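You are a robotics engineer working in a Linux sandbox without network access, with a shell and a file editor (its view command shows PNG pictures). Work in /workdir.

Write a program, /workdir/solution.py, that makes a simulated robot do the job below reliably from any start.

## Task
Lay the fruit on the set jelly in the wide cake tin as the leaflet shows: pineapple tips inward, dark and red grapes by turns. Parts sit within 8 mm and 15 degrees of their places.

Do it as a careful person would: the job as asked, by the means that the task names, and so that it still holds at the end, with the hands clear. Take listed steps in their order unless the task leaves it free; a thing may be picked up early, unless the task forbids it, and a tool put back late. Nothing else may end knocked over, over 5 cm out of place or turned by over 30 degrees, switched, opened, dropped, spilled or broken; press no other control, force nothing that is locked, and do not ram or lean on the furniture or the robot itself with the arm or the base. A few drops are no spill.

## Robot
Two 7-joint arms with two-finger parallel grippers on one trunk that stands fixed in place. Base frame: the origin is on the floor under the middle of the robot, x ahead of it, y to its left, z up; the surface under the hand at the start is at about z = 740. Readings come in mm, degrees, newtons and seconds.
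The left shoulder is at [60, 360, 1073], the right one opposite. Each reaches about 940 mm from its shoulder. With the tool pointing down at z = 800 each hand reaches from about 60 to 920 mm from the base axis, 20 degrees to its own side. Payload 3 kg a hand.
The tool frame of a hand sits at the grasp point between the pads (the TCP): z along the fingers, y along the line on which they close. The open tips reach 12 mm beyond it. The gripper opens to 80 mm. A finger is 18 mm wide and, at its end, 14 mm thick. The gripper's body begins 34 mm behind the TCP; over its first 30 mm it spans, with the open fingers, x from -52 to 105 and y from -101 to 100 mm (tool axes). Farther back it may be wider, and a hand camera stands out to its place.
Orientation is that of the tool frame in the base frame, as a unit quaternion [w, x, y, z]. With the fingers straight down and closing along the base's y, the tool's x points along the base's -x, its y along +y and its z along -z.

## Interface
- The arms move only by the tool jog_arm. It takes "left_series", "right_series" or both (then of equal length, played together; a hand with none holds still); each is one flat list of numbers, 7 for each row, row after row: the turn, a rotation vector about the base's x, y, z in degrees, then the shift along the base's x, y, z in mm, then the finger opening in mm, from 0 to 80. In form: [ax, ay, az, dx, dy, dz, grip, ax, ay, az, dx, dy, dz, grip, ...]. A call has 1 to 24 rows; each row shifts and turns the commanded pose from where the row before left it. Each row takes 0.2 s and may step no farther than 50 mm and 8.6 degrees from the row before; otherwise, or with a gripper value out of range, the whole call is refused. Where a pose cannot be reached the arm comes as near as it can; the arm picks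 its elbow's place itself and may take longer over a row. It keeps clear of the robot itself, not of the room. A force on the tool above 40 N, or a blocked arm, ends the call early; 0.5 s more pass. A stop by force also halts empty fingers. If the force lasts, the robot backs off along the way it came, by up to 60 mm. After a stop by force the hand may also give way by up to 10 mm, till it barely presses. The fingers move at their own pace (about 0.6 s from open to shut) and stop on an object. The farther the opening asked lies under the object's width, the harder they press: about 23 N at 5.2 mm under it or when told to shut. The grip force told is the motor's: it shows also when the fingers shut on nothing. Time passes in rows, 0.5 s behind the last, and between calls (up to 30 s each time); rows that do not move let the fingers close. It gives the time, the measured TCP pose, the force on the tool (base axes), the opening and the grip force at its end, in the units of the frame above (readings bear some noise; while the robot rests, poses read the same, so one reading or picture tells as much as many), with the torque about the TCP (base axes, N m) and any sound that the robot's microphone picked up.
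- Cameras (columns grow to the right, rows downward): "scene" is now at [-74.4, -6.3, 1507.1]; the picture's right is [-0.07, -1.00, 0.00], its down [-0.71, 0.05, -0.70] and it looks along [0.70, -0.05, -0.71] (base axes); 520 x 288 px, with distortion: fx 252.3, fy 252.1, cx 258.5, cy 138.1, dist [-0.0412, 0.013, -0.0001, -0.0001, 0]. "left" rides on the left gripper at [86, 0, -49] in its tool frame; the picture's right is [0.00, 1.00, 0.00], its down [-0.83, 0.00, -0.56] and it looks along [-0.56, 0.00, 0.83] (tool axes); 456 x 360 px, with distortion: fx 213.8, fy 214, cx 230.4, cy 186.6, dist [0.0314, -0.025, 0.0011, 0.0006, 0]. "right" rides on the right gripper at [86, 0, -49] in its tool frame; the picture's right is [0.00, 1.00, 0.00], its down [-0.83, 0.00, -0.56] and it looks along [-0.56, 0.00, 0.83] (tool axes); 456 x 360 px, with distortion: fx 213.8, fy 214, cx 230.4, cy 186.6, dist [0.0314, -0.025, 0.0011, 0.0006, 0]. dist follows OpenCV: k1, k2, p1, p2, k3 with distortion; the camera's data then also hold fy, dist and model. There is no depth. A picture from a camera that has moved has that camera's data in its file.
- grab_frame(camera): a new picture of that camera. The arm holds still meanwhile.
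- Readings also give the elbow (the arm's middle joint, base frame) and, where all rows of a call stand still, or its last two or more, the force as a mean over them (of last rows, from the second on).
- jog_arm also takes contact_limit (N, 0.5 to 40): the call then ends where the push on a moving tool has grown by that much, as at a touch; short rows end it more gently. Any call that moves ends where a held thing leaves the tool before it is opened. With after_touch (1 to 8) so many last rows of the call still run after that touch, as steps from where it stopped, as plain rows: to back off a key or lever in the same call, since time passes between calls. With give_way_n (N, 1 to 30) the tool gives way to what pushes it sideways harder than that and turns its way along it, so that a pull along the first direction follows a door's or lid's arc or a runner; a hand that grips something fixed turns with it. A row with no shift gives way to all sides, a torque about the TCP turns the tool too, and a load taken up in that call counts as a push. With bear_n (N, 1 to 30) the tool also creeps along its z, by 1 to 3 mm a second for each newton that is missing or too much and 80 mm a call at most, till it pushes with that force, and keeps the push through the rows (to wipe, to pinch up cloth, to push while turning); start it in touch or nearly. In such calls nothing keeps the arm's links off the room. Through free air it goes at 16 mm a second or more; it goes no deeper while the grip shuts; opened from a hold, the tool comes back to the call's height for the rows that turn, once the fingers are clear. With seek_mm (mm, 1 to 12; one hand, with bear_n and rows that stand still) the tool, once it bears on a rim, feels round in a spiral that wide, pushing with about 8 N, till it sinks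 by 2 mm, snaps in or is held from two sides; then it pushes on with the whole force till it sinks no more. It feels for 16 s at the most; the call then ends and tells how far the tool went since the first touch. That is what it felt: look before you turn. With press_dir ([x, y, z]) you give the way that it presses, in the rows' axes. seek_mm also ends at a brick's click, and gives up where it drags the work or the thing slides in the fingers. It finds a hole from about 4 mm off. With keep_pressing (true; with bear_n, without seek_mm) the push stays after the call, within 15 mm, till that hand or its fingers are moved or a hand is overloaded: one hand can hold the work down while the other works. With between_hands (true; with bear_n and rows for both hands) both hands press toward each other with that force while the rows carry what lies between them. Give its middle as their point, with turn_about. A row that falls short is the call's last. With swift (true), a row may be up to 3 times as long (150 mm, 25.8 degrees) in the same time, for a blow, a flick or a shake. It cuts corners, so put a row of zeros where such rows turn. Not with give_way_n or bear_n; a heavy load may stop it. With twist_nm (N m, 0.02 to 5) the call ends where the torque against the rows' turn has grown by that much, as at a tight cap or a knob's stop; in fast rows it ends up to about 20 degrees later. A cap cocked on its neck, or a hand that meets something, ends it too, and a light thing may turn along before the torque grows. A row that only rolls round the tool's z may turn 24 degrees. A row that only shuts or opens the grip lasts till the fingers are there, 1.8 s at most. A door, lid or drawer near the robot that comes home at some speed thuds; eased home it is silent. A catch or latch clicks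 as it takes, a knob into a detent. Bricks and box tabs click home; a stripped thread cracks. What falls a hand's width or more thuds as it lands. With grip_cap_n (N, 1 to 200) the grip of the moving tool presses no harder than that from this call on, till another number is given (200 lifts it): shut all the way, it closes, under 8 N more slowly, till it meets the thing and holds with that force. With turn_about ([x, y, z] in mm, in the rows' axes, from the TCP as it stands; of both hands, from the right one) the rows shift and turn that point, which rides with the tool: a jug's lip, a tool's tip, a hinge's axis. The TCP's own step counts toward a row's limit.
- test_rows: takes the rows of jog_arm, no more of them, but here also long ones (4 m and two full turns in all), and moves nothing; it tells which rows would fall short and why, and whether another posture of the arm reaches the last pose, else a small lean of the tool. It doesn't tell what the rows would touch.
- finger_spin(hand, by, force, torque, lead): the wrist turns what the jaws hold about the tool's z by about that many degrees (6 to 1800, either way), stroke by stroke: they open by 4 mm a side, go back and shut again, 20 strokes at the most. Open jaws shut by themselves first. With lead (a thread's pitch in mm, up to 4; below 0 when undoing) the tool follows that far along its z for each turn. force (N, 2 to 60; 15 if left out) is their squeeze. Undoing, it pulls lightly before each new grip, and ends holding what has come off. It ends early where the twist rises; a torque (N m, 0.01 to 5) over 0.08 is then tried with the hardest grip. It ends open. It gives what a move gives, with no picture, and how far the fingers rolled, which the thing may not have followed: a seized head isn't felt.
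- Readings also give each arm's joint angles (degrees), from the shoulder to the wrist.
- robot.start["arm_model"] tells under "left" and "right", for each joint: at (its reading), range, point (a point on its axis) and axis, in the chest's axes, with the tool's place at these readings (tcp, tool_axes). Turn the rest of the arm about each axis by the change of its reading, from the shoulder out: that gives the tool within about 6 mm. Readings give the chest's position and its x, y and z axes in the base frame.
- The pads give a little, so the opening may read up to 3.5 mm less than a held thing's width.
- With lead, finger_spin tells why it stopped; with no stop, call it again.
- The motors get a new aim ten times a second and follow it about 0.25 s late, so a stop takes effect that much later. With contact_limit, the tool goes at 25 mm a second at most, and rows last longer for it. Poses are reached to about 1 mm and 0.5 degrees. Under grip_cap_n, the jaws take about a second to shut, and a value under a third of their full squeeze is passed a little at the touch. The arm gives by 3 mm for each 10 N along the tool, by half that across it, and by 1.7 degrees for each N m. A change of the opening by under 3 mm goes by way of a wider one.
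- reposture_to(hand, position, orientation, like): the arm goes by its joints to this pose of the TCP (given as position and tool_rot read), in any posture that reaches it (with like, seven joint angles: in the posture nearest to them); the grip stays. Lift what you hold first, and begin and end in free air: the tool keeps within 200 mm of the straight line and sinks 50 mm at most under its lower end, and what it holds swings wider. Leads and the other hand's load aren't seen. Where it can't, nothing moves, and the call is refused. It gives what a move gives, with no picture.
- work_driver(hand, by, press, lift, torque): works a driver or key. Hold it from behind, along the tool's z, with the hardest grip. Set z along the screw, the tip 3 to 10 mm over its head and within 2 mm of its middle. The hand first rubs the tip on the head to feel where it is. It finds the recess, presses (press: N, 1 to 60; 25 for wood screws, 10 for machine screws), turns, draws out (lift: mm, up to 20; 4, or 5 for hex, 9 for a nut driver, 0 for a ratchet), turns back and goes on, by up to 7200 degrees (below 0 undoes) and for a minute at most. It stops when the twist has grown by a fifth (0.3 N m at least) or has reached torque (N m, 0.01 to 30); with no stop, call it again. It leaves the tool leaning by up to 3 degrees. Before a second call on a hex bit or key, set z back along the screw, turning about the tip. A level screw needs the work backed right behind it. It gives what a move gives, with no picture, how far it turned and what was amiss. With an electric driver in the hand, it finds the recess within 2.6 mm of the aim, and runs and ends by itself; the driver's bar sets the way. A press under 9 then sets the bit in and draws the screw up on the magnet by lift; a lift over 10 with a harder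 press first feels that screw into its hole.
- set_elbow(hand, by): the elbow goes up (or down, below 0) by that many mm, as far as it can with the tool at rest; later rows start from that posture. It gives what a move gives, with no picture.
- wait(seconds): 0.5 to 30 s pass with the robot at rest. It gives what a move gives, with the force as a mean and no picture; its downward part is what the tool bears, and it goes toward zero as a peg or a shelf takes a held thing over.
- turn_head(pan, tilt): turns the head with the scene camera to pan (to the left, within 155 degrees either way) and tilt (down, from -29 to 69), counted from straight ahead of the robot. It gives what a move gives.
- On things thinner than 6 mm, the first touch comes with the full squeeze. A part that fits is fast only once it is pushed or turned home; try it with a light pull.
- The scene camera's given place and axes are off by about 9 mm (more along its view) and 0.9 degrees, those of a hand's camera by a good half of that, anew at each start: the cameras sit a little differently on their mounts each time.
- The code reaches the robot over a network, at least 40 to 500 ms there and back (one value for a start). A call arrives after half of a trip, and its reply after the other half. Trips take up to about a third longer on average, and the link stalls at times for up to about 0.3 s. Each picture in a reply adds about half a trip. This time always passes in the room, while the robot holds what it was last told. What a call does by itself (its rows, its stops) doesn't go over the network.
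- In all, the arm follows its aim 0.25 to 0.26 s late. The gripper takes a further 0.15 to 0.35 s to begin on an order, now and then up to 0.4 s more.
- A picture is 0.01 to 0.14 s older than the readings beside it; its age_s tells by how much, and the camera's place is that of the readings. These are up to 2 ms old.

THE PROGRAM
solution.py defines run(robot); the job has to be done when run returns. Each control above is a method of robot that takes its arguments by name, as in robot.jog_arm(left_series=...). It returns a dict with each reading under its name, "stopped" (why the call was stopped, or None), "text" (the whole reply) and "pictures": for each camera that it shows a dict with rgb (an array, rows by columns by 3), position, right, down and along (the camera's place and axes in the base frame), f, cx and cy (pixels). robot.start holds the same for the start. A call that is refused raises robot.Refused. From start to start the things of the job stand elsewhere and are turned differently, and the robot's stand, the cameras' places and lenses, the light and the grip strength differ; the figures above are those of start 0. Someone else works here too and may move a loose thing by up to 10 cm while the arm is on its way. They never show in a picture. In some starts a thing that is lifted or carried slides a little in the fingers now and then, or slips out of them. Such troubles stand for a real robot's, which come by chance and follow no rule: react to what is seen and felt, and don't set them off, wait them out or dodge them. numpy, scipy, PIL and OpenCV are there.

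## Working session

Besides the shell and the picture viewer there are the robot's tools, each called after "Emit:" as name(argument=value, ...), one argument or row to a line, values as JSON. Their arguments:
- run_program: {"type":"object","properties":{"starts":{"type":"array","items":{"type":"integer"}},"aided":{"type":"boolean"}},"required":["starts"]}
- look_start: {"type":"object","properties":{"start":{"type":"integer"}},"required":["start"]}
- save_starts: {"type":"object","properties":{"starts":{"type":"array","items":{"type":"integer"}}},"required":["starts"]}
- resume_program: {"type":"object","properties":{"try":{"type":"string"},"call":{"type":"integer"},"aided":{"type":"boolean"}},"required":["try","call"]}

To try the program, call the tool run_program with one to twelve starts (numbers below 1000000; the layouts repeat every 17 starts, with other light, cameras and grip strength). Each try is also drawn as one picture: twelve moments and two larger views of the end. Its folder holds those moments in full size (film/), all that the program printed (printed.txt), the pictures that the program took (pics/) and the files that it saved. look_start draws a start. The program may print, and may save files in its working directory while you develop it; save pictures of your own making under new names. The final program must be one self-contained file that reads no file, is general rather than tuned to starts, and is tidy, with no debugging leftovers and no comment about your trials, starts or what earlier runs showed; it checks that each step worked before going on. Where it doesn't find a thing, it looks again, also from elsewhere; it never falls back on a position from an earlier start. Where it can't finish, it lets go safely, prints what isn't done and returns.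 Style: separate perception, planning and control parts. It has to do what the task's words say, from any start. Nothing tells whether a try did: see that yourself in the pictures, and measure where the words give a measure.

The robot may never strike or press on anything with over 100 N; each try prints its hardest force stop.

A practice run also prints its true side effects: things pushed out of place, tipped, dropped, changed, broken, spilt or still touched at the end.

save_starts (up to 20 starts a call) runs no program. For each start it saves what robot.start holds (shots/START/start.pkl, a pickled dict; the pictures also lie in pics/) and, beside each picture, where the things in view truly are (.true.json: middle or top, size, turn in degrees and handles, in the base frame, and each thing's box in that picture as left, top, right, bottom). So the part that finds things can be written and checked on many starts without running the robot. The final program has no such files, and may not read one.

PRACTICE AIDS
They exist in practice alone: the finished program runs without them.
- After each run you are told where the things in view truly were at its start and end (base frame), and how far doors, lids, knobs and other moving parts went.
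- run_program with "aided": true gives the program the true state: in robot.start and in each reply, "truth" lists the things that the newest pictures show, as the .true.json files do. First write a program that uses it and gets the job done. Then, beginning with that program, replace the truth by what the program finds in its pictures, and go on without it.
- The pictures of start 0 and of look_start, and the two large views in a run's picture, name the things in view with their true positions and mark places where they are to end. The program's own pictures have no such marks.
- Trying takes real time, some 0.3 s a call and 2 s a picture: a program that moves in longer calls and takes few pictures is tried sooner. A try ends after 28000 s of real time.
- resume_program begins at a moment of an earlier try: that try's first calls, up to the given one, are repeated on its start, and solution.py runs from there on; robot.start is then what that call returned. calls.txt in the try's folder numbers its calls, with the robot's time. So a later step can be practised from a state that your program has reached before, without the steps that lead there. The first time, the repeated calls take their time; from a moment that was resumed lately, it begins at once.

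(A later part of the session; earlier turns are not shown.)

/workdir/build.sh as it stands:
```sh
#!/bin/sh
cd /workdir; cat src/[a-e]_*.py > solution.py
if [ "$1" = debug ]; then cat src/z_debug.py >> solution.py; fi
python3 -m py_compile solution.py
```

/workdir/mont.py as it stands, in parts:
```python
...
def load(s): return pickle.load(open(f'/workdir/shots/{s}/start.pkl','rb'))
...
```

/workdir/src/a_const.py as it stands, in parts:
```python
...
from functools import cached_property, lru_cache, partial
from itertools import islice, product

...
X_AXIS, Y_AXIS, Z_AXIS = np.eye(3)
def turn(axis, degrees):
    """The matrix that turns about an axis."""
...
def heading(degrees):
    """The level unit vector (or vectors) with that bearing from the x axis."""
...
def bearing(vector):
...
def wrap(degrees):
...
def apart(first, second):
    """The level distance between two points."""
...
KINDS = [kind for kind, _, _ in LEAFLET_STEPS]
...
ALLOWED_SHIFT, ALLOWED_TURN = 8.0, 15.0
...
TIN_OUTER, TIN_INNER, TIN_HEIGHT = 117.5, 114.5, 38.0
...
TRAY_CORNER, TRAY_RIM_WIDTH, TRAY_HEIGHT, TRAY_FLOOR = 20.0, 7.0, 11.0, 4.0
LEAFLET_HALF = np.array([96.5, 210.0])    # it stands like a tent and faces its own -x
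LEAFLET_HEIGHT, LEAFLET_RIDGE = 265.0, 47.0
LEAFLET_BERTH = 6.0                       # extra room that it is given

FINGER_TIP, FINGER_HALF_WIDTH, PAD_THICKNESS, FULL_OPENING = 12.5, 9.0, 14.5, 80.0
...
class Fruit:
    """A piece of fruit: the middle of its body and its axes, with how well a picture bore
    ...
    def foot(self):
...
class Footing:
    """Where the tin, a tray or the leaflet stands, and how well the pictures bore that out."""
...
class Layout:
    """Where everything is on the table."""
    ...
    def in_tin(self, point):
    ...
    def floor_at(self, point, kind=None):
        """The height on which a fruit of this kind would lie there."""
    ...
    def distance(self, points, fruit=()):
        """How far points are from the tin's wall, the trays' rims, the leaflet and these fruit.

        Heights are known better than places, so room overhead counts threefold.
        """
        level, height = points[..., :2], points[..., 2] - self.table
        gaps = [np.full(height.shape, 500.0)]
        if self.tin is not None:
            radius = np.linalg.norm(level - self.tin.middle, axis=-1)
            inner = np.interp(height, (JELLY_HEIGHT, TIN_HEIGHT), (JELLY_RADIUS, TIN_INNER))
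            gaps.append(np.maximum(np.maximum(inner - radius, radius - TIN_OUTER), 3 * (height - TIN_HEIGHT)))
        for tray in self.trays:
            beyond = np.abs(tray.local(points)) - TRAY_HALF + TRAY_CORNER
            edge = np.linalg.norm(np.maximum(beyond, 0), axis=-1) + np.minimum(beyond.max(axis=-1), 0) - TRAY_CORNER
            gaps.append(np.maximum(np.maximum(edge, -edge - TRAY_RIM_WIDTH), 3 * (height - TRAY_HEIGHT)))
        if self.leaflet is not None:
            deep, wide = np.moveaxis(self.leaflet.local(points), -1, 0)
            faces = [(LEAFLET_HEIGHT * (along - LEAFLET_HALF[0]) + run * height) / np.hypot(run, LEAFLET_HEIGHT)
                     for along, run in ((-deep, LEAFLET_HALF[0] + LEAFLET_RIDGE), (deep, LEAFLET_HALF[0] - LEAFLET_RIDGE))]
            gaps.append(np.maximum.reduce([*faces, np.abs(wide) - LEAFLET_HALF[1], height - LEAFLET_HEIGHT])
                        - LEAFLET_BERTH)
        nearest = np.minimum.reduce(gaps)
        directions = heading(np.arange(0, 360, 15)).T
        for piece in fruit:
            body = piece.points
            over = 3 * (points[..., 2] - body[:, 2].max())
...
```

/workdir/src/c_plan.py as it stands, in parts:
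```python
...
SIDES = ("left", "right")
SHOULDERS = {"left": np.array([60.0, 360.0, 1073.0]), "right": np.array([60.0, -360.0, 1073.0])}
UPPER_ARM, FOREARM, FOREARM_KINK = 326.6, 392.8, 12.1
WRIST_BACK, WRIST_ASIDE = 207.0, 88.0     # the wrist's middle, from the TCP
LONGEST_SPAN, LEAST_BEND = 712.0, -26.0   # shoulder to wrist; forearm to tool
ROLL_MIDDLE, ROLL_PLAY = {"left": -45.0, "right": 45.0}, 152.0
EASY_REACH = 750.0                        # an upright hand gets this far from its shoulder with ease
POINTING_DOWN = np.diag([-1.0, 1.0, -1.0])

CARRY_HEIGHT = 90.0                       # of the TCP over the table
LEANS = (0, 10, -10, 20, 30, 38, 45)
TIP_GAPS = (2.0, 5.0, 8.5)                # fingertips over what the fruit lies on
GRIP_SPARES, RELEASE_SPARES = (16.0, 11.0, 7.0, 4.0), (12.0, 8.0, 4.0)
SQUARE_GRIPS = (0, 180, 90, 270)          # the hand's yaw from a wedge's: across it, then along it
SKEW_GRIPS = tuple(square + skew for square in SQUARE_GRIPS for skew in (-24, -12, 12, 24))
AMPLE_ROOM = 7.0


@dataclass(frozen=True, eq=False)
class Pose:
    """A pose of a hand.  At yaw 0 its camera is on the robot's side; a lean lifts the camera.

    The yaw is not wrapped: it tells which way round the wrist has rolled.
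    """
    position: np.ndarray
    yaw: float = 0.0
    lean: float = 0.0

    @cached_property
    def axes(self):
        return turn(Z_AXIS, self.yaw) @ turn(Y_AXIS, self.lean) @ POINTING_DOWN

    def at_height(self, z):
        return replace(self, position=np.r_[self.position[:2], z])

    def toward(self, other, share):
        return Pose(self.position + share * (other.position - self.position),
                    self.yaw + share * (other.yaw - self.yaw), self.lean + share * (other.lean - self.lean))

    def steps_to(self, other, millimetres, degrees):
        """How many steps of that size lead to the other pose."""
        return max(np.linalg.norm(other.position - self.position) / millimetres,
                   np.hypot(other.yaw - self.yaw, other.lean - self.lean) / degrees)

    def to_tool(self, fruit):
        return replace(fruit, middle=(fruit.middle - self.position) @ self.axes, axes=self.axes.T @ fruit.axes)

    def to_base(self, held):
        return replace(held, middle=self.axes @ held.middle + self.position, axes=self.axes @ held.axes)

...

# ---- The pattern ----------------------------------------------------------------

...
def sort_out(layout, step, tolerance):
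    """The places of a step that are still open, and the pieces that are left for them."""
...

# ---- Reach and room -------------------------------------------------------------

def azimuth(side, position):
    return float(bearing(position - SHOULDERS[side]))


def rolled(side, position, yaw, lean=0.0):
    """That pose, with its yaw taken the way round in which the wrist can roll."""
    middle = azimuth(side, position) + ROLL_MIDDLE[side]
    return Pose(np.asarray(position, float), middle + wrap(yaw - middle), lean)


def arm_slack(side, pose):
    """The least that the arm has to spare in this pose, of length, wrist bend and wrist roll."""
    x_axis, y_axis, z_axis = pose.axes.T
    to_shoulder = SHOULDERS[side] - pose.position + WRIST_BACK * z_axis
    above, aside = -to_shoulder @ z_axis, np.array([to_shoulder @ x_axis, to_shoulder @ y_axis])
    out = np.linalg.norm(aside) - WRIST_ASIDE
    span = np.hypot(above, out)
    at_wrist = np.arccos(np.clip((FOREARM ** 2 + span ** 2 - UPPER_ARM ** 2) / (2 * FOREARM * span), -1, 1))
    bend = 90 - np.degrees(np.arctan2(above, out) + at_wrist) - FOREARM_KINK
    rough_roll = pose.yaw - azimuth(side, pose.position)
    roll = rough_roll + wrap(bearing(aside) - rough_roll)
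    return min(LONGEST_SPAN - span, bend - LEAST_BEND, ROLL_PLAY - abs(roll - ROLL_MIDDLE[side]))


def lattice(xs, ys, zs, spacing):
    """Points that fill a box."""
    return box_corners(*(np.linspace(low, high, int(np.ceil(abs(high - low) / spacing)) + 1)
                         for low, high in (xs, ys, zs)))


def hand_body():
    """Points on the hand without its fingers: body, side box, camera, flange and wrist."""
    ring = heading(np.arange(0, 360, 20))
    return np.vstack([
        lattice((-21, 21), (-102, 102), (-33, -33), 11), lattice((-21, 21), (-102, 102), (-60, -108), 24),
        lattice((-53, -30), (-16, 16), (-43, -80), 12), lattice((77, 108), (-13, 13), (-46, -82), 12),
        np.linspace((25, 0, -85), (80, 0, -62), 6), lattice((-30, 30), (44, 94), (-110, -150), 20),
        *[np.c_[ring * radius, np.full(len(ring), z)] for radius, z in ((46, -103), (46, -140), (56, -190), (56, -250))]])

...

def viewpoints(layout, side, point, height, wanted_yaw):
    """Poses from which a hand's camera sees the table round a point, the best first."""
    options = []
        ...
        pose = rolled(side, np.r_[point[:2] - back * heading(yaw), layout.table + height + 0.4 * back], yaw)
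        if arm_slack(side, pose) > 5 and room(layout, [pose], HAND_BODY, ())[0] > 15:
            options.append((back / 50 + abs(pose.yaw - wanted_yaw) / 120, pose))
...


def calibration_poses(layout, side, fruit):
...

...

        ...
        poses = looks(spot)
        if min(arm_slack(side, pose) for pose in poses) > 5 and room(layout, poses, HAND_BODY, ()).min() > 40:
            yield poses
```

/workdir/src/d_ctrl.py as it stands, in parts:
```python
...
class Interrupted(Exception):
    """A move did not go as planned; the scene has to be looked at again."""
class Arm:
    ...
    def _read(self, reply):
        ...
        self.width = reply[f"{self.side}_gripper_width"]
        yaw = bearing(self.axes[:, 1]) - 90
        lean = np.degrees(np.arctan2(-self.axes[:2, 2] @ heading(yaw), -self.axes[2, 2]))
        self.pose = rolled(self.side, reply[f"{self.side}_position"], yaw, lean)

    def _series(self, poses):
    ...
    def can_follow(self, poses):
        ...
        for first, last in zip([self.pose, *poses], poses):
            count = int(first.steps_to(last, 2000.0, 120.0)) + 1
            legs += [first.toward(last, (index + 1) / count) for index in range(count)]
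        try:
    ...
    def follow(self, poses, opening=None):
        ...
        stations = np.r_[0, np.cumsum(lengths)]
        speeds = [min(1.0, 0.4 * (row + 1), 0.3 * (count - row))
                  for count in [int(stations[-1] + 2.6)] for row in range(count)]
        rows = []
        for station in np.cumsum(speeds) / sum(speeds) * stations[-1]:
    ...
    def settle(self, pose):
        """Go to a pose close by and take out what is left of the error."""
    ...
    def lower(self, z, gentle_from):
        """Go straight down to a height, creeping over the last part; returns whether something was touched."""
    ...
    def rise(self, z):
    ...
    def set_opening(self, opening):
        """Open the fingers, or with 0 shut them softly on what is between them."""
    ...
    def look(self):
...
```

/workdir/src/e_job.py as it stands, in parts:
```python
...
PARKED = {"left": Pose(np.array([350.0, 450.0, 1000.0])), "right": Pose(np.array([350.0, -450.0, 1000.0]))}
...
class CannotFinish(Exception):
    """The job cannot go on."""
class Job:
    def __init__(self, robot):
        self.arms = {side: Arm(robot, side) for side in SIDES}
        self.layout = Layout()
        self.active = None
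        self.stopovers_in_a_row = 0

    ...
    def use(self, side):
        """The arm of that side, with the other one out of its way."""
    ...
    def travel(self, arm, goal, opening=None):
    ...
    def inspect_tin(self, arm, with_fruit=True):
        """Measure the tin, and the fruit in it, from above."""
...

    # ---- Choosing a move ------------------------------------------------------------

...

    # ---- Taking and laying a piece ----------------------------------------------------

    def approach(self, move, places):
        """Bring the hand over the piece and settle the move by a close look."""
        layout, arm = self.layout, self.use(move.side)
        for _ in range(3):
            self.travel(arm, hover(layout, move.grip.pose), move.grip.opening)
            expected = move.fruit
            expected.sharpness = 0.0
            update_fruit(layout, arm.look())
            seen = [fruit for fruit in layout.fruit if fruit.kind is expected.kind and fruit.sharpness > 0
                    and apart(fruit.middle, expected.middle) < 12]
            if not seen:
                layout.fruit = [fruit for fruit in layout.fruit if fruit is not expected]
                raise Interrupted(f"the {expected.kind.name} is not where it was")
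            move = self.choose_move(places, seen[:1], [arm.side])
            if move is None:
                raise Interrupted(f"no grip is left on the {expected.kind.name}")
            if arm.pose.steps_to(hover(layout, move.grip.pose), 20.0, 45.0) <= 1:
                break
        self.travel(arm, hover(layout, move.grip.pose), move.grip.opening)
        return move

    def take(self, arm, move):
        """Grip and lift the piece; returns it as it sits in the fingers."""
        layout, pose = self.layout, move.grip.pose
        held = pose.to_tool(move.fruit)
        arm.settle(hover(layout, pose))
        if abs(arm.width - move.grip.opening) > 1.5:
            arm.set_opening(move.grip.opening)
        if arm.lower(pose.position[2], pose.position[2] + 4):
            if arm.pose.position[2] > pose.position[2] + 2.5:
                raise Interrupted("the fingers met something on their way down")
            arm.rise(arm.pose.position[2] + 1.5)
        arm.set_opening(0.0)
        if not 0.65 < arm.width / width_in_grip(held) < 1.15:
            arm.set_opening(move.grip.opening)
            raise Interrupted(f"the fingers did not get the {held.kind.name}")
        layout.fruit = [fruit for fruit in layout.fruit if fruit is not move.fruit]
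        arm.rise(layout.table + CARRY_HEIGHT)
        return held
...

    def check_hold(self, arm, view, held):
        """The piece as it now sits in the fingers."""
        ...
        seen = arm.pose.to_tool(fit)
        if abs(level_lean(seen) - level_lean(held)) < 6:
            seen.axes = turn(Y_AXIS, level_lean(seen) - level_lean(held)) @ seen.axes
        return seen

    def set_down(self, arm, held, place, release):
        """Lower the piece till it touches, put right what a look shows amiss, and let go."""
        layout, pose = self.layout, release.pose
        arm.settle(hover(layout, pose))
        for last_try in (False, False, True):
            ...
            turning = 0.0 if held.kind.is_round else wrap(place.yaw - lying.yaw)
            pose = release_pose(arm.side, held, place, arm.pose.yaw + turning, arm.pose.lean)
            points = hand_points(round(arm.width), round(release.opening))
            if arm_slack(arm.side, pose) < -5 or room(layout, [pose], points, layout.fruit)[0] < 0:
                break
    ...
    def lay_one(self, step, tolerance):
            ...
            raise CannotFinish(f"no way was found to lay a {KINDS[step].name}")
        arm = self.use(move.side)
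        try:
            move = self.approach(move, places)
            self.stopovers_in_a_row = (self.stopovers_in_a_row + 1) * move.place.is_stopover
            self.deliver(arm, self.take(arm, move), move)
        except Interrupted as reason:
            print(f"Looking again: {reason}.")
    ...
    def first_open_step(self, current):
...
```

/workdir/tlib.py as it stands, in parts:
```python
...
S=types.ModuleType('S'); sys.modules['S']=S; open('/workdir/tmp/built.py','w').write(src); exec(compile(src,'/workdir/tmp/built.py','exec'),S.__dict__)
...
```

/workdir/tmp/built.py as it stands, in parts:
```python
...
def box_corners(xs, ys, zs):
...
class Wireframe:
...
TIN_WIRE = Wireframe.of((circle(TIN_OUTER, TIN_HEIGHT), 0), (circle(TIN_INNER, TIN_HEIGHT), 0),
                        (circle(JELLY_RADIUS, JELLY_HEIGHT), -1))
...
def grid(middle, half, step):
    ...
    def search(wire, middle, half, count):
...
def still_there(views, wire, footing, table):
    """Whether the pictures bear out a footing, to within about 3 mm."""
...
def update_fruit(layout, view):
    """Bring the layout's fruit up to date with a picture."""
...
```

```bash
cd /workdir && python3 - <<'E'
s=open('src/c_plan.py').read()
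head=s[:s.index('CARRY_HEIGHT =')].replace("LONGEST_SPAN, LEAST_BEND = 712.0, -26.0","LONGEST_SPAN, LEAST_BEND = 715.0, -28.0").replace('"right": 45.0}, 152.0','"right": 45.0}, 160.0')
pattern=s[s.index('# ---- The pattern'):s.index('# ---- Reach and room')]
new=head+'''CARRY_HEIGHT = 90.0                       # of the TCP over the table
LEANS, BANKS = (0, 10, -12, 20, 30, 38, 45, 51), (0, -7, 7, -14, 14)
STEEPEST_LAYING = 30                      # the largest lean with which a piece is laid on the cake
TIP_GAPS = (2.0, 5.0, 8.5)                # fingertips over what the fruit lies on
GRIP_SPARES, RELEASE_SPARES = (16.0, 11.0, 7.0, 4.0), (12.0, 8.0, 4.0)
AMPLE_ROOM, AMPLE_SLACK = 7.0, 20.0
STOPOVER_COST = 3.0


@dataclass(frozen=True, eq=False)
class Pose:
    """A pose of a hand.  At yaw 0 its camera is on the robot's side; a lean lifts the camera
    and a bank lifts one finger.  The yaw is not wrapped: it tells how the wrist has rolled."""
    position: np.ndarray
    yaw: float = 0.0
    lean: float = 0.0
    bank: float = 0.0

    @property
    def angles(self):
        return np.array([self.yaw, self.lean, self.bank], float)

    @cached_property
    def axes(self):
        return turn(Z_AXIS, self.yaw) @ turn(Y_AXIS, self.lean) @ POINTING_DOWN @ turn(X_AXIS, self.bank)

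    def at_height(self, z):
        return replace(self, position=np.r_[self.position[:2], z])

    def toward(self, other, share):
        return Pose(self.position + share * (other.position - self.position),
                    *(self.angles + share * (other.angles - self.angles)))

    def steps_to(self, other, millimetres, degrees):
        """How many steps of that size lead to the other pose, at the most."""
        yaw, lean, bank = np.abs(other.angles - self.angles)
        return max(np.linalg.norm(other.position - self.position) / millimetres, np.hypot(yaw + bank, lean) / degrees)

    def to_tool(self, fruit):
        return replace(fruit, middle=(fruit.middle - self.position) @ self.axes, axes=self.axes.T @ fruit.axes)

    def to_base(self, held):
        return replace(held, middle=self.axes @ held.middle + self.position, axes=self.axes @ held.axes)


def slant(up):
    """The lean and bank of a hand in whose frame this vector points up."""
    return float(np.degrees(np.arcsin(np.clip(up[0], -1, 1)))), float(np.degrees(np.arctan2(-up[1], -up[2])))


@dataclass(eq=False)
class Place:
    """Where a piece is to lie.  At a stopover it only waits for a better grip or the other hand."""
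    kind: Kind
    foot: np.ndarray
    yaw: float
    is_stopover: bool = False
    cost: float = 0.0

    def misfit(self, fruit):
        """How far a piece is from lying here, as a share of what the task allows."""
        turned = 0.0 if self.kind.is_round else abs(wrap(fruit.yaw - self.yaw))
        return max(apart(fruit.middle, self.foot) / ALLOWED_SHIFT, turned / ALLOWED_TURN,
                   abs(fruit.foot - self.foot[2]) / ALLOWED_SHIFT)


@dataclass(eq=False)
class Grip:
    """How a hand takes a piece, and how the piece then sits in the tool frame."""
    side: str
    fruit: Fruit
    pose: Pose
    opening: float
    held: Fruit
    for_stopover: bool


@dataclass(eq=False)
class Release:
    """How a hand leaves a piece on a place."""
    place: Place
    pose: Pose
    opening: float


'''+pattern+'''# ---- Reach and room -------------------------------------------------------------

def azimuth(side, position):
    return float(bearing(position - SHOULDERS[side]))


def shoulder_from_wrist(side, pose):
    """The shoulder's place in the tool's axes, from the wrist's height on the tool's axis."""
    return (SHOULDERS[side] - pose.position) @ pose.axes + WRIST_BACK * Z_AXIS


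def rolled(side, position, yaw, lean=0.0, bank=0.0):
    """That pose, with its yaw taken the way round in which the wrist can roll."""
    pose = Pose(np.asarray(position, float), yaw, lean, bank)
    roll = ROLL_MIDDLE[side] + wrap(bearing(shoulder_from_wrist(side, pose)) - ROLL_MIDDLE[side])
    rough_yaw = azimuth(side, pose.position) + roll
    return replace(pose, yaw=float(rough_yaw + wrap(yaw - rough_yaw)))


def arm_slack(side, pose):
    """The least that the arm has to spare in this pose, of length, wrist bend and wrist roll."""
    shoulder = shoulder_from_wrist(side, pose)
    out, above = np.hypot(*shoulder[:2]) - WRIST_ASIDE, -shoulder[2]
    span = np.hypot(above, out)
    at_wrist = np.arccos(min(1.0, (FOREARM ** 2 + span ** 2 - UPPER_ARM ** 2) / (2 * FOREARM * span)))
    bend = 90 - np.degrees(np.arctan2(above, out) + at_wrist) - FOREARM_KINK
    rough_roll = pose.yaw - azimuth(side, pose.position)
    roll = rough_roll + wrap(bearing(shoulder) - rough_roll)
    return min(LONGEST_SPAN - span, 2 * (bend - LEAST_BEND), 1.5 * (ROLL_PLAY - abs(roll - ROLL_MIDDLE[side])))


def lattice(xs, ys, zs, spacing):
    """Points that fill a box."""
    return box_corners(*(np.linspace(low, high, int(np.ceil(abs(high - low) / spacing)) + 1)
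                         for low, high in (xs, ys, zs)))


def hand_body():
    """Points on the hand without its fingers: body, side box, camera, flange and wrist."""
    ring = heading(np.arange(0, 360, 20))
    return np.vstack([
        lattice((-21, 21), (-102, 102), (-33, -33), 11), lattice((-21, 21), (-102, 102), (-60, -108), 24),
        lattice((-53, -30), (-16, 16), (-43, -80), 12), lattice((77, 108), (-13, 13), (-46, -82), 12),
        np.linspace((25, 0, -85), (80, 0, -62), 6), lattice((-30, 30), (44, 94), (-110, -150), 20),
        *[np.c_[ring * radius, np.full(len(ring), z)] for radius, z in ((46, -103), (46, -140), (56, -190), (56, -250))]])


HAND_BODY = hand_body()


@lru_cache(maxsize=None)
def hand_points(width, opening):
    """Points on the hand and on the space that its fingers sweep between two openings."""
    finger = np.vstack([
        lattice((-half_width, half_width), (width / 2 + inner, opening / 2 + outer), (z, z), 4.6)
        for half_width, inner, outer, z in ((FINGER_HALF_WIDTH, 0, PAD_THICKNESS, FINGER_TIP),
                                            (FINGER_HALF_WIDTH, 0, PAD_THICKNESS, 4),
                                            (FINGER_HALF_WIDTH, 0, PAD_THICKNESS, -5),
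                                            (10, 14, 20.5, -13.5), (10.5, 18, 26, -22))])
    return np.vstack([HAND_BODY, finger, finger * (1, -1, 1)])


def room(layout, poses, points, fruit=()):
    """How far the points of the tool frame stay from the things around, in all of these poses."""
    placed = np.vstack([points @ pose.axes.T + pose.position for pose in poses])
    return float(layout.distance(placed, [piece for piece in fruit if apart(piece.middle, poses[0].position) < 140]).min())


def shortfall(value, ample):
    return max(0.0, 1 - value / ample) ** 2


def width_in_grip(held):
    return round(float(np.ptp(held.points[:, 1])))


def cheapest_first(entries):
    """A lazy best-first search.  An entry is a cost with a result, or with a function that
    gives further entries, none of them cheaper."""
    order = count()
    heap = [(cost, next(order), item) for cost, item in entries]
    heapq.heapify(heap)
    while heap:
        _, _, item = heapq.heappop(heap)
        if callable(item):
            for cost, further in item():
                heapq.heappush(heap, (cost, next(order), further))
        else:
            yield item


# ---- Grips and releases -----------------------------------------------------------

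def grip_styles(for_stopover):
    """The slants and heights at which a hand may take a piece, with their costs."""
    for lean, bank, gap in product(LEANS, BANKS if for_stopover else (0,), TIP_GAPS):
        if (for_stopover or lean <= STEEPEST_LAYING) and (gap == TIP_GAPS[0] or not bank):
            yield abs(lean) / 15 + abs(bank) / 5 + (gap - TIP_GAPS[0]) / 2.5, (lean, bank, gap)


def grip_yaws(fruit, for_stopover):
    """The yaws at which a hand may take a piece, with their costs.  A wedge is best taken across."""
    if fruit.kind.is_round:
        return [(0.0, yaw) for yaw in range(0, 360, 5 if for_stopover else 10)]
    return [(0.5 * (45 < offset % 180 < 135) + (abs((offset + 45) % 90 - 45) / 25) ** 2, fruit.yaw + offset)
            for offset in range(0, 360, 5 if for_stopover else 90)]


def grip_search(layout, side, hand_yaw, fruit, for_stopover, least_room, base_cost):
    """Entries for cheapest_first that lead to the grips of one hand on one piece."""
    others = [piece for piece in layout.fruit if piece is not fruit]
    body = fruit.points - fruit.middle

    def poses_in_style(cost, lean, bank, gap):
        for yaw_cost, yaw in grip_yaws(fruit, for_stopover):
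            axes = Pose(fruit.middle, yaw, lean, bank).axes
            across = body @ axes[:, 1]
            width, closing = round(np.ptp(across)), np.r_[axes[:2, 1] / np.linalg.norm(axes[:2, 1]), 0]
            middle = fruit.middle + closing * (across.max() + across.min()) / 2
            lift = FINGER_HALF_WIDTH * abs(axes[2, 0]) - FINGER_TIP * axes[2, 2] + gap
            if gap + (width + 25) * abs(axes[2, 1]) > fruit.top - fruit.foot - 2.5:
                continue
            # Fingers that are open wide can stand off centre: one of them then sweeps the piece in.
            wide = [(opening, way) for opening in (60, 80) if for_stopover and opening > width + 14 for way in (-1, 1)]
            for opening, way in [(None, 0), *wide]:
                sweep = way and way * ((opening - width) / 2 - 3.5)
                height = fruit.foot + lift + ((opening or width + 10) / 2 + PAD_THICKNESS) * abs(axes[2, 1])
                pose = rolled(side, np.r_[(middle + sweep * closing)[:2], height], yaw, lean, bank)
                slack = arm_slack(side, pose)
                if slack > 0:
                    total = (cost + yaw_cost + abs(sweep) / 20 + 4 * shortfall(slack, AMPLE_SLACK)
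                             + abs(pose.yaw - hand_yaw) / 400)
                    yield total, partial(with_room, total, pose, width, [opening] if way else width + np.array(GRIP_SPARES))

    def with_room(cost, pose, width, openings):
        best_space, best_opening = -np.inf, None
        for opening in openings:
            if (opening - width) / 2 > best_space:
                space = min(room(layout, [pose], hand_points(width, opening), others), (opening - width) / 2)
                best_space, best_opening = max((best_space, best_opening), (space, opening), key=lambda pair: pair[0])
        over_table = (HAND_BODY @ pose.axes[2]).min() + pose.position[2] - layout.table
        if best_space >= least_room and over_table > TRAY_FLOOR:
            held = pose.to_tool(fruit)
            closing = pose.axes[:, 1] * (1, 1, 0) @ pose.axes
            held.middle -= closing * (held.points[:, 1].max() + held.points[:, 1].min()) / 2
            yield cost + 6 * shortfall(best_space, AMPLE_ROOM), Grip(side, fruit, pose, best_opening, held, for_stopover)

    return [(base_cost + cost, partial(poses_in_style, base_cost + cost, *style)) for cost, style in grip_styles(for_stopover)]


def release_pose(side, held, place, yaw, lean, bank):
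    """The pose with these angles in which a held piece rests on its place."""
    hanging = Pose(np.zeros(3), yaw, lean, bank).to_base(held)
    return rolled(side, place.foot - np.r_[hanging.middle[:2], hanging.foot], yaw, lean, bank)


def releases(layout, side, hand_yaw, held, places, others, least_room):
    """The ways in which a hand can leave a held piece on one of the places, the best first."""
    width = width_in_grip(held)
    level_lean, bank = slant(held.axes[:, 2])

    def poses_on(cost, place, lean):
        fitting_yaw = place.yaw - (0.0 if held.kind.is_round else Pose(np.zeros(3), 0.0, lean, bank).to_base(held).yaw)
        for offset in range(-180, 180, 10) if held.kind.is_round or place.is_stopover else (0,):
            pose = release_pose(side, held, place, fitting_yaw + offset, lean, bank)
            slack = arm_slack(side, pose)
            if slack > 0:
                total = (cost + 2 * shortfall(slack, AMPLE_SLACK) + abs(pose.yaw - hand_yaw) / 400
                         + (not held.kind.is_round) * abs(offset) / 200)
                yield total, partial(with_room, total, place, pose)

    def with_room(cost, place, pose):
        piece = held.points + TIP_GAPS[0] * pose.axes[2]
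        space, spare = max((min(room(layout, [pose], np.vstack([hand_points(width, width + spare), piece]), others),
                                spare / 2 + 2), spare) for spare in RELEASE_SPARES)
        if space >= least_room:
            yield cost + 3 * shortfall(space, AMPLE_ROOM), Release(place, pose, width + spare)

    # At a stopover a piece may come down on its edge, so the hand can lean less than it did.
    return cheapest_first([(cost, partial(poses_on, cost, place, np.clip(level_lean, min(LEANS), max(LEANS)) - less))
                           for place in places
                           for less in ((0, 10, 20) if place.is_stopover and level_lean > 25 else (0,))
                           for cost in [place.cost + less / 10]])


def serving_sides(place):
    """The hands that reach a place best."""
    reaches = {side: apart(place.foot, SHOULDERS[side]) for side in SIDES}
    return [side for side in SIDES if reaches[side] <= max(EASY_REACH, min(reaches.values()))]


def stopovers(layout, side, fruit, yaw, servers):
    """Free spots where one hand can put a piece down for one of the servers to take."""
    things = [thing.middle[:2] for thing in (*layout.trays, *layout.fruit)] + [layout.tin.middle - (TIN_OUTER + 60, 0)]
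    known_table = cv2.convexHull(np.array(things, np.float32))
    spots = grid(layout.tin.middle, (330, 600), 30.0)
    others = [piece for piece in layout.fruit if piece is not fruit]
    places = []
    for spot, space in zip(spots, layout.distance(np.c_[spots, np.full(len(spots), layout.table)], others)):
        reaches = {hand: apart(spot, SHOULDERS[hand]) for hand in SIDES}
        if (space > 40 and reaches[side] < EASY_REACH and not layout.in_tin(spot)
                and cv2.pointPolygonTest(known_table, tuple(map(float, spot)), True) > -30):
            too_far = max(0.0, min(reaches[server] for server in servers) - EASY_REACH)
            cost = apart(spot, fruit.middle) / 400 + max(0.0, 70 - space) / 30 + 3 * (too_far > 0) + too_far / 100
            places.append(Place(fruit.kind, np.r_[spot, layout.floor_at(spot)], yaw, True, cost))
    chosen = []
    for place in sorted(places, key=lambda place: place.cost):
        if len(chosen) < 6 and all(apart(place.foot, other.foot) > 70 for other in chosen):
            chosen.append(place)
    return chosen


# ---- Routes and viewpoints --------------------------------------------------------

def hover(layout, pose):
    return pose.at_height(layout.table + CARRY_HEIGHT)


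def route(layout, side, start, goal):
    """Poses that lead from one pose over the fruit to another, clear of the leaflet; None if none do."""
    points = hand_points(FULL_OPENING, FULL_OPENING)
    least_room = min(AMPLE_ROOM, room(layout, [start, goal], points) - 0.5)
    least_slack = min(0.0, arm_slack(side, start) - 1.0)

    def is_clear(first, last):
        poses = [first.toward(last, share) for share in np.linspace(0, 1, int(first.steps_to(last, 12.0, 6.0)) + 2)]
        return all(arm_slack(side, pose) >= least_slack for pose in poses) and room(layout, poses, points) >= least_room

    def ways_out(pose):
        """Poses drawn back toward the robot and more upright, from which the hand may turn."""
        yield 0.0, pose
        ahead = azimuth(side, pose.position)
        upright_yaw = np.clip(pose.yaw, *(ahead + ROLL_MIDDLE[side] + np.array([-140, 140])))
        for by, direction, share in product((70, 140, 220), (0, -30, 30), (0.0, 1.0)):
            upright = Pose(pose.position - np.r_[by * heading(ahead + direction), 0.0], upright_yaw)
            drawn_back = replace(pose.toward(upright, share * by / 220), position=upright.position)
            if (share == 0 or pose.lean > 5) and is_clear(pose, drawn_back):
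                yield by, drawn_back

    if is_clear(start, goal):
        return [goal]
    for (_, out), (_, back) in sorted(product(ways_out(start), ways_out(goal)), key=lambda way: way[0][0] + way[1][0]):
        if is_clear(out, back):
            return [out, back, goal]
    return None


'''+s[s.index('def viewpoints('):].replace("room(layout, [pose], HAND_BODY, ())[0] > 15","room(layout, [pose], HAND_BODY) > 10").replace("room(layout, poses, HAND_BODY, ()).min() > 40","room(layout, poses, HAND_BODY) > 25").rstrip()+'''


# ---- Choosing a move --------------------------------------------------------------

class Planner:
    """Chooses grips and releases, and has the arms confirm that they can get there."""

    def __init__(self, layout, arms):
        self.layout, self.arms = layout, arms

    def can_visit(self, side, *stops):
        """Whether the hand can come down from above to each of these poses in turn."""
        arm = self.arms[side]
        poses = [arm.pose]
        for stop in stops:
            way = route(self.layout, side, poses[-1], hover(self.layout, stop))
            if way is None:
                return False
            poses += [*way, stop, way[-1]]
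        return arm.can_follow(poses[1:-1])

    def release_for(self, side, held, places, least_room, grip=None):
        """The best release of a piece that the hand holds, or will hold after that grip."""
        others = [piece for piece in self.layout.fruit if grip is None or piece is not grip.fruit]
        before = [grip.pose] if grip else []
        hand_yaw = (grip or self.arms[side]).pose.yaw
        options = releases(self.layout, side, hand_yaw, held, places, others, least_room)
        return next((release for release in islice(options, 6) if self.can_visit(side, *before, release.pose)), None)

    def move_for(self, places, pieces, side_costs, may_stop_over):
        """A grip and a release that lay one of the pieces on one of the places, or bring it nearer."""
        for least_room in (0.5, -3.0):
            entries = [entry for side, fruit, for_stopover in product(side_costs, pieces, {False, may_stop_over})
                       for entry in grip_search(self.layout, side, self.arms[side].pose.yaw, fruit, for_stopover,
                                                least_room, side_costs[side] + STOPOVER_COST * for_stopover)]
            move = self._first_move(cheapest_first(entries), places, least_room)
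            if move:
                return move
        return None

    def _first_move(self, grips, places, least_room):
        dead_ends, refusals = set(), 0
        for grip in grips:
            targets = places
            if grip.for_stopover:
                targets = stopovers(self.layout, grip.side, grip.fruit, places[0].yaw, serving_sides(places[0]))
            seat = grip.held.axes[:, 2] if grip.fruit.kind.is_round else grip.held.axes.ravel()
            hold = (grip.side, grip.for_stopover, *np.round([*seat * 20, *grip.held.middle]))
            others = [piece for piece in self.layout.fruit if piece is not grip.fruit]
            if hold in dead_ends or not any(releases(self.layout, grip.side, 0.0, grip.held, targets, others, least_room)):
                dead_ends.add(hold)
            elif self.can_visit(grip.side, grip.pose):
                release = self.release_for(grip.side, grip.held, targets, least_room, grip)
                if release:
                    return grip, release
                dead_ends.add(hold)
            else:
                refusals += 1
                if refusals > 60:
                    break
        return None


'''
open('src/c_plan.py','w').write(new)

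a=open('src/a_const.py').read()
a=a.replace("from itertools import islice, product","from itertools import count, islice, product")
a=a.replace("LEAFLET_BERTH = 6.0                       # extra room that it is given\n","")
a=a.replace('''            gaps.append(np.maximum.reduce([*faces, np.abs(wide) - LEAFLET_HALF[1], height - LEAFLET_HEIGHT])
                        - LEAFLET_BERTH)''','''            gaps.append(np.maximum.reduce([*faces, np.abs(wide) - LEAFLET_HALF[1], height - LEAFLET_HEIGHT]) / 2)''')
a=a.replace("Heights are known better than places, so room overhead counts threefold.","Heights are known better than places, so room overhead counts threefold; the leaflet\n        is given a wide berth, so room beside it counts half.")
open('src/a_const.py','w').write(a)

d=open('src/d_ctrl.py').read()
d=d.replace('''        yaw = bearing(self.axes[:, 1]) - 90
        lean = np.degrees(np.arctan2(-self.axes[:2, 2] @ heading(yaw), -self.axes[2, 2]))
        self.pose = rolled(self.side, reply[f"{self.side}_position"], yaw, lean)
''','''        self.pose = rolled(self.side, reply[f"{self.side}_position"], bearing(-self.axes[:, 0]), *slant(self.axes[2]))
''')
d=d.replace('''            count = int(first.steps_to(last, 2000.0, 120.0)) + 1
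            legs += [first.toward(last, (index + 1) / count) for index in range(count)]''','''            parts = int(first.steps_to(last, 2000.0, 100.0)) + 1
            legs += [first.toward(last, (index + 1) / parts) for index in range(parts)]''')
d=d.replace('''        speeds = [min(1.0, 0.4 * (row + 1), 0.3 * (count - row))
                  for count in [int(stations[-1] + 2.6)] for row in range(count)]
''','''        row_count = int(stations[-1] + 2.9)
        speeds = [min(1.0, 0.4 * (row + 1), 0.3 * (row_count - row)) for row in range(row_count)]
''')
open('src/d_ctrl.py','w').write(d)

j=open('src/e_job.py').read()
j=j.replace('''        self.layout = Layout()
''','''        self.layout = Layout()
        self.planner = Planner(self.layout, self.arms)
''')
old=j[j.index('    # ---- Choosing a move'):j.index('    def check_hold')]
j=j.replace(old,'''    # ---- Taking and laying a piece ----------------------------------------------------

    def choose_move(self, places, pieces, sides=SIDES):
        side_costs = {side: 0.5 * (side != self.active) for side in sides}
        return self.planner.move_for(places, pieces, side_costs, self.stopovers_in_a_row < 4)

    def approach(self, arm, grip, places):
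        """Bring the hand over a piece and settle grip and release by a close look."""
        layout = self.layout
        for _ in range(3):
            self.travel(arm, hover(layout, grip.pose), grip.opening)
            expected = grip.fruit
            expected.sharpness = 0.0
            update_fruit(layout, arm.look())
            seen = [fruit for fruit in layout.fruit if fruit.kind is expected.kind and fruit.sharpness > 0
                    and apart(fruit.middle, expected.middle) < 12]
            if not seen:
                layout.fruit = [fruit for fruit in layout.fruit if fruit is not expected]
                raise Interrupted(f"the {expected.kind.name} is not where it was")
            move = self.choose_move(places, seen[:1], [arm.side])
            if move is None:
                raise Interrupted(f"no grip is left on the {expected.kind.name}")
            grip, release = move
            if arm.pose.steps_to(hover(layout, grip.pose), 30.0, 45.0) <= 1:
                break
        self.travel(arm, hover(layout, grip.pose), grip.opening)
        return grip, release

    def take(self, arm, grip):
        """Grip the piece and lift it."""
        layout, height = self.layout, grip.pose.position[2]
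        arm.settle(hover(layout, grip.pose))
        if abs(arm.width - grip.opening) > 1.5:
            arm.set_opening(grip.opening)
        if arm.lower(height, height + 4):
            if arm.pose.position[2] > height + 2.5:
                raise Interrupted("the fingers met something on their way down")
            arm.rise(arm.pose.position[2] + 1.5)
        arm.set_opening(0.0)
        if not 0.55 < arm.width / width_in_grip(grip.held) < 1.25:
            arm.set_opening(grip.opening)
            raise Interrupted(f"the fingers did not get the {grip.held.kind.name}")
        layout.fruit = [fruit for fruit in layout.fruit if fruit is not grip.fruit]
        arm.rise(layout.table + CARRY_HEIGHT)

    def deliver(self, arm, held, release):
        """Carry a piece over its place and lay it down."""
        layout = self.layout
        for _ in range(4):
            self.travel(arm, hover(layout, release.pose))
            view, place = arm.look(), release.place
            held = self.check_hold(arm, view, held)
            if not place.is_stopover and not still_there([view], TIN_WIRE, layout.tin, layout.table):
                offset = place.foot[:2] - layout.tin.middle
                self.inspect_tin(arm, with_fruit=False)
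                place = replace(place, foot=np.r_[layout.tin.middle + offset, place.foot[2]])
            release = self.choose_release(arm, held, place)
            if arm.pose.steps_to(hover(layout, release.pose), 25.0, 45.0) <= 1:
                break
        self.travel(arm, hover(layout, release.pose))
        self.set_down(arm, held, release)

    def choose_release(self, arm, held, place):
        """A release on that place or, failing that, on any free spot."""
        release = (self.planner.release_for(arm.side, held, [place], 0.5)
                   or self.planner.release_for(arm.side, held, [place], -2.0)
                   or self.planner.release_for(arm.side, held, stopovers(
                       self.layout, arm.side, arm.pose.to_base(held), place.yaw, [arm.side]), 0.5))
        if release is None:
            raise CannotFinish(f"there is no room to put the {held.kind.name} down")
        return release

''')
j=j.replace('''        if abs(level_lean(seen) - level_lean(held)) < 6:
            seen.axes = turn(Y_AXIS, level_lean(seen) - level_lean(held)) @ seen.axes
''','''        tipped = slant(seen.axes[:, 2])[0] - slant(held.axes[:, 2])[0]
        if abs(tipped) < 6:
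            seen.axes = turn(Y_AXIS, tipped) @ seen.axes
''')
j=j.replace('''    def set_down(self, arm, held, place, release):''','''    def set_down(self, arm, held, release):''').replace("layout, pose = self.layout, release.pose\n","layout, pose, place = self.layout, release.pose, release.place\n")
j=j.replace("arm.pose.yaw + turning, arm.pose.lean)","arm.pose.yaw + turning, pose.lean, pose.bank)").replace("layout.fruit)[0] < 0","layout.fruit) < 0")
j=j.replace('''        arm = self.use(move.side)
        try:
            move = self.approach(move, places)
            self.stopovers_in_a_row = (self.stopovers_in_a_row + 1) * move.place.is_stopover
            self.deliver(arm, self.take(arm, move), move)
''','''        arm = self.use(move[0].side)
        try:
            grip, release = self.approach(arm, move[0], places)
            self.stopovers_in_a_row = (self.stopovers_in_a_row + 1) * grip.for_stopover
            self.take(arm, grip)
            self.deliver(arm, grip.held, release)
''')
open('src/e_job.py','w').write(j)
E
./build.sh
cat > t_plan.py <<'E'
from tlib import *
import time
def lay(s):
    d=pickle.load(open(f'tmp/lay{s}.pkl','rb'))
    return S.Layout(d['table'],S.Footing(**d['tin']),S.Footing(**d['leaflet']),[S.Footing(**t) for t in d['trays'][:2]],[S.Fruit(S.KINDS[k],m,a) for k,m,a in d['fruit']])
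class FA:
    def __init__(s,side): s.side=side; s.pose=S.PARKED[side]
    def can_follow(s,p): return True
def desc(L,g):
    gap=g.pose.position[2]-g.fruit.foot; p=g.pose
    r=S.room(L,[p],S.hand_points(S.width_in_grip(g.held),g.opening),[f for f in L.fruit if f is not g.fruit]); sl=S.arm_slack(g.side,p)
    return g.fruit.kind.name[0]+g.side[0].upper()+('*' if g.for_stopover else '')+(f'/{p.lean:.0f}' if p.lean else '')+(f'b{p.bank:.0f}' if p.bank else '')+(f'o{g.opening:.0f}' if g.opening in(60,80) else '')+(f'^{gap:.0f}' if gap>15 and not p.lean else '')+(f'[{r:.1f},{sl:.0f}]' if r<3 or sl<8 else '')
if __name__=='__main__':
  for s in map(int,sys.argv[1:]):
    j=S.Job.__new__(S.Job); j.layout=L=lay(s); j.arms={h:FA(h) for h in S.SIDES}; j.active='left'; j.stopovers_in_a_row=0; j.planner=S.Planner(L,j.arms)
    out=[]; t0=time.time(); tm=0
    for n in range(50):
        step=j.first_open_step(0)
        if step is None: break
        pl,pc=S.sort_out(L,step,.5); t1=time.time(); m=j.choose_move(pl,pc); tm=max(tm,time.time()-t1)
        if m is None: out.append(f'STUCK {S.KINDS[step].name} {[f.middle.round() for f in pc]}'); break
        g,r=m; out.append(desc(L,g))
        if g.side!=j.active: j.arms[j.active].pose=S.PARKED[j.active]
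        j.active=g.side; j.arms[g.side].pose=S.hover(L,r.pose); j.stopovers_in_a_row=(j.stopovers_in_a_row+1)*g.for_stopover
        f=r.pose.to_base(g.held); L.fruit.remove(g.fruit); L.fruit.append(S.Fruit(f.kind,np.r_[f.middle[:2],r.place.foot[2]+f.kind.height/2],S.turn(S.Z_AXIS,f.yaw)))
    print(s,len(out),' '.join(out),'t%.0f max%.0f'%(time.time()-t0,tm),flush=True)
E
export OMP_NUM_THREADS=1 OPENBLAS_NUM_THREADS=1; (timeout 550 python3 t_plan.py 0 1 2 3 4 5 6 7 8 > tmp/o1 2>&1 & timeout 550 python3 t_plan.py 9 10 11 12 13 14 15 16 >tmp/o2 2>&1; wait; cat tmp/o1 tmp/o2)
```

```text
0 19 sL/30[14.5,2] pL pL pL pL pL pL/-12 kL kR kR kR kR kR/30 dL dL^21 dL/20 rL rR rR/-12 t6 max1
1 20 sL/20 pL pL pL pL pL pL kL kL kL kR kR kR/-12 dL dL dL*/45 dL rL rL rR/10 t7 max3
2 20 sL pL pL pL pL pL pL kL kL kL kR kR kR/30 dR dR dL*/45 dL rL rR rR t7 max3
3 20 sL pL pL pL pL pL pL kL kL kL kL kL kL/-12 dL dL dL*b-14o60^25 dL rL rL rR/30 t7 max2
4 19 sL pL pL pL pL pL pL/10 kL kL kL kR kR/-12 kL/-12 dL dL dL/-12 rL rR/20 rR/10 t5 max1
5 21 sL/-12 pL pL pL pL pL/10 pL*/45 pL kL kL kL kR kR/20 kR*o80 kL dL dL dL rL rL/-12 rR/20 t8 max3
6 20 sL pL pL pL/10 pL/10 pL^21 pL*/51[0.9,10] pL kL kL kR kR kR^21 kR^21 dR dL dL rL rL rR t9 max4
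7 19 sL/-12 pL pL pL pL pL/10 pL^21 kL kR kR kR kR^21 kR^21 dL dL dL/10 rL rL rR t6 max2
8 20 sL/20 pL pL pL pL pL/-12 pL^21 kL kL kR kR kR kR*/51b-7o80 kR dL dL dL rL rL rR t6 max3
9 20 sL/-12 pL pL pL pL pL/10 pL/20 kL kL kL kR kR kR*/45 kR dL dL dL rL rR rR t6 max2
10 21 sL/20 pL pL pL pL/10 pL*o80 pL pL*/45o60 pL kL kL kL kL kL kR/-12 dL dL/30 dL/30[51.2,4] rL rR rL/-12 t11 max4
11 19 sL pL pL pL pL/10 pL pL^21 kL kL kL kR kR kR/20 dR dL dL rL rR rR t4 max1
12 20 sL pL pL pL pL pL/10 pL*/-12b-7o60 pL kL kL kR kR kR/30 kL^21 dL dL dL rL rL rR t6 max1
13 19 sL/30 pL pL pL pL pL pL/-12 kL kL kL kL kR/10 kL/30 dL dL dL rL rR/30 rL^21 t6 max1
14 20 sL*/38o80 sL pL pL pL pL pL/-12 pL/20[64.9,4] kL kL kL kL kR kR/30 dL dL dL/-12 rL rL rR t7 max3
15 20 sL pL pL pL pL pL pL*/45o60 pL kL kL kL kL/-12 kR/10 kR/20 dL dL dL rL rR/20 rR/30 t6 max2
16 19 sL pL pL pL pL pL pL/-12 kL kL kL kL kR kR/10 dL dL dL rL rR rR/-12 t3 max1
```

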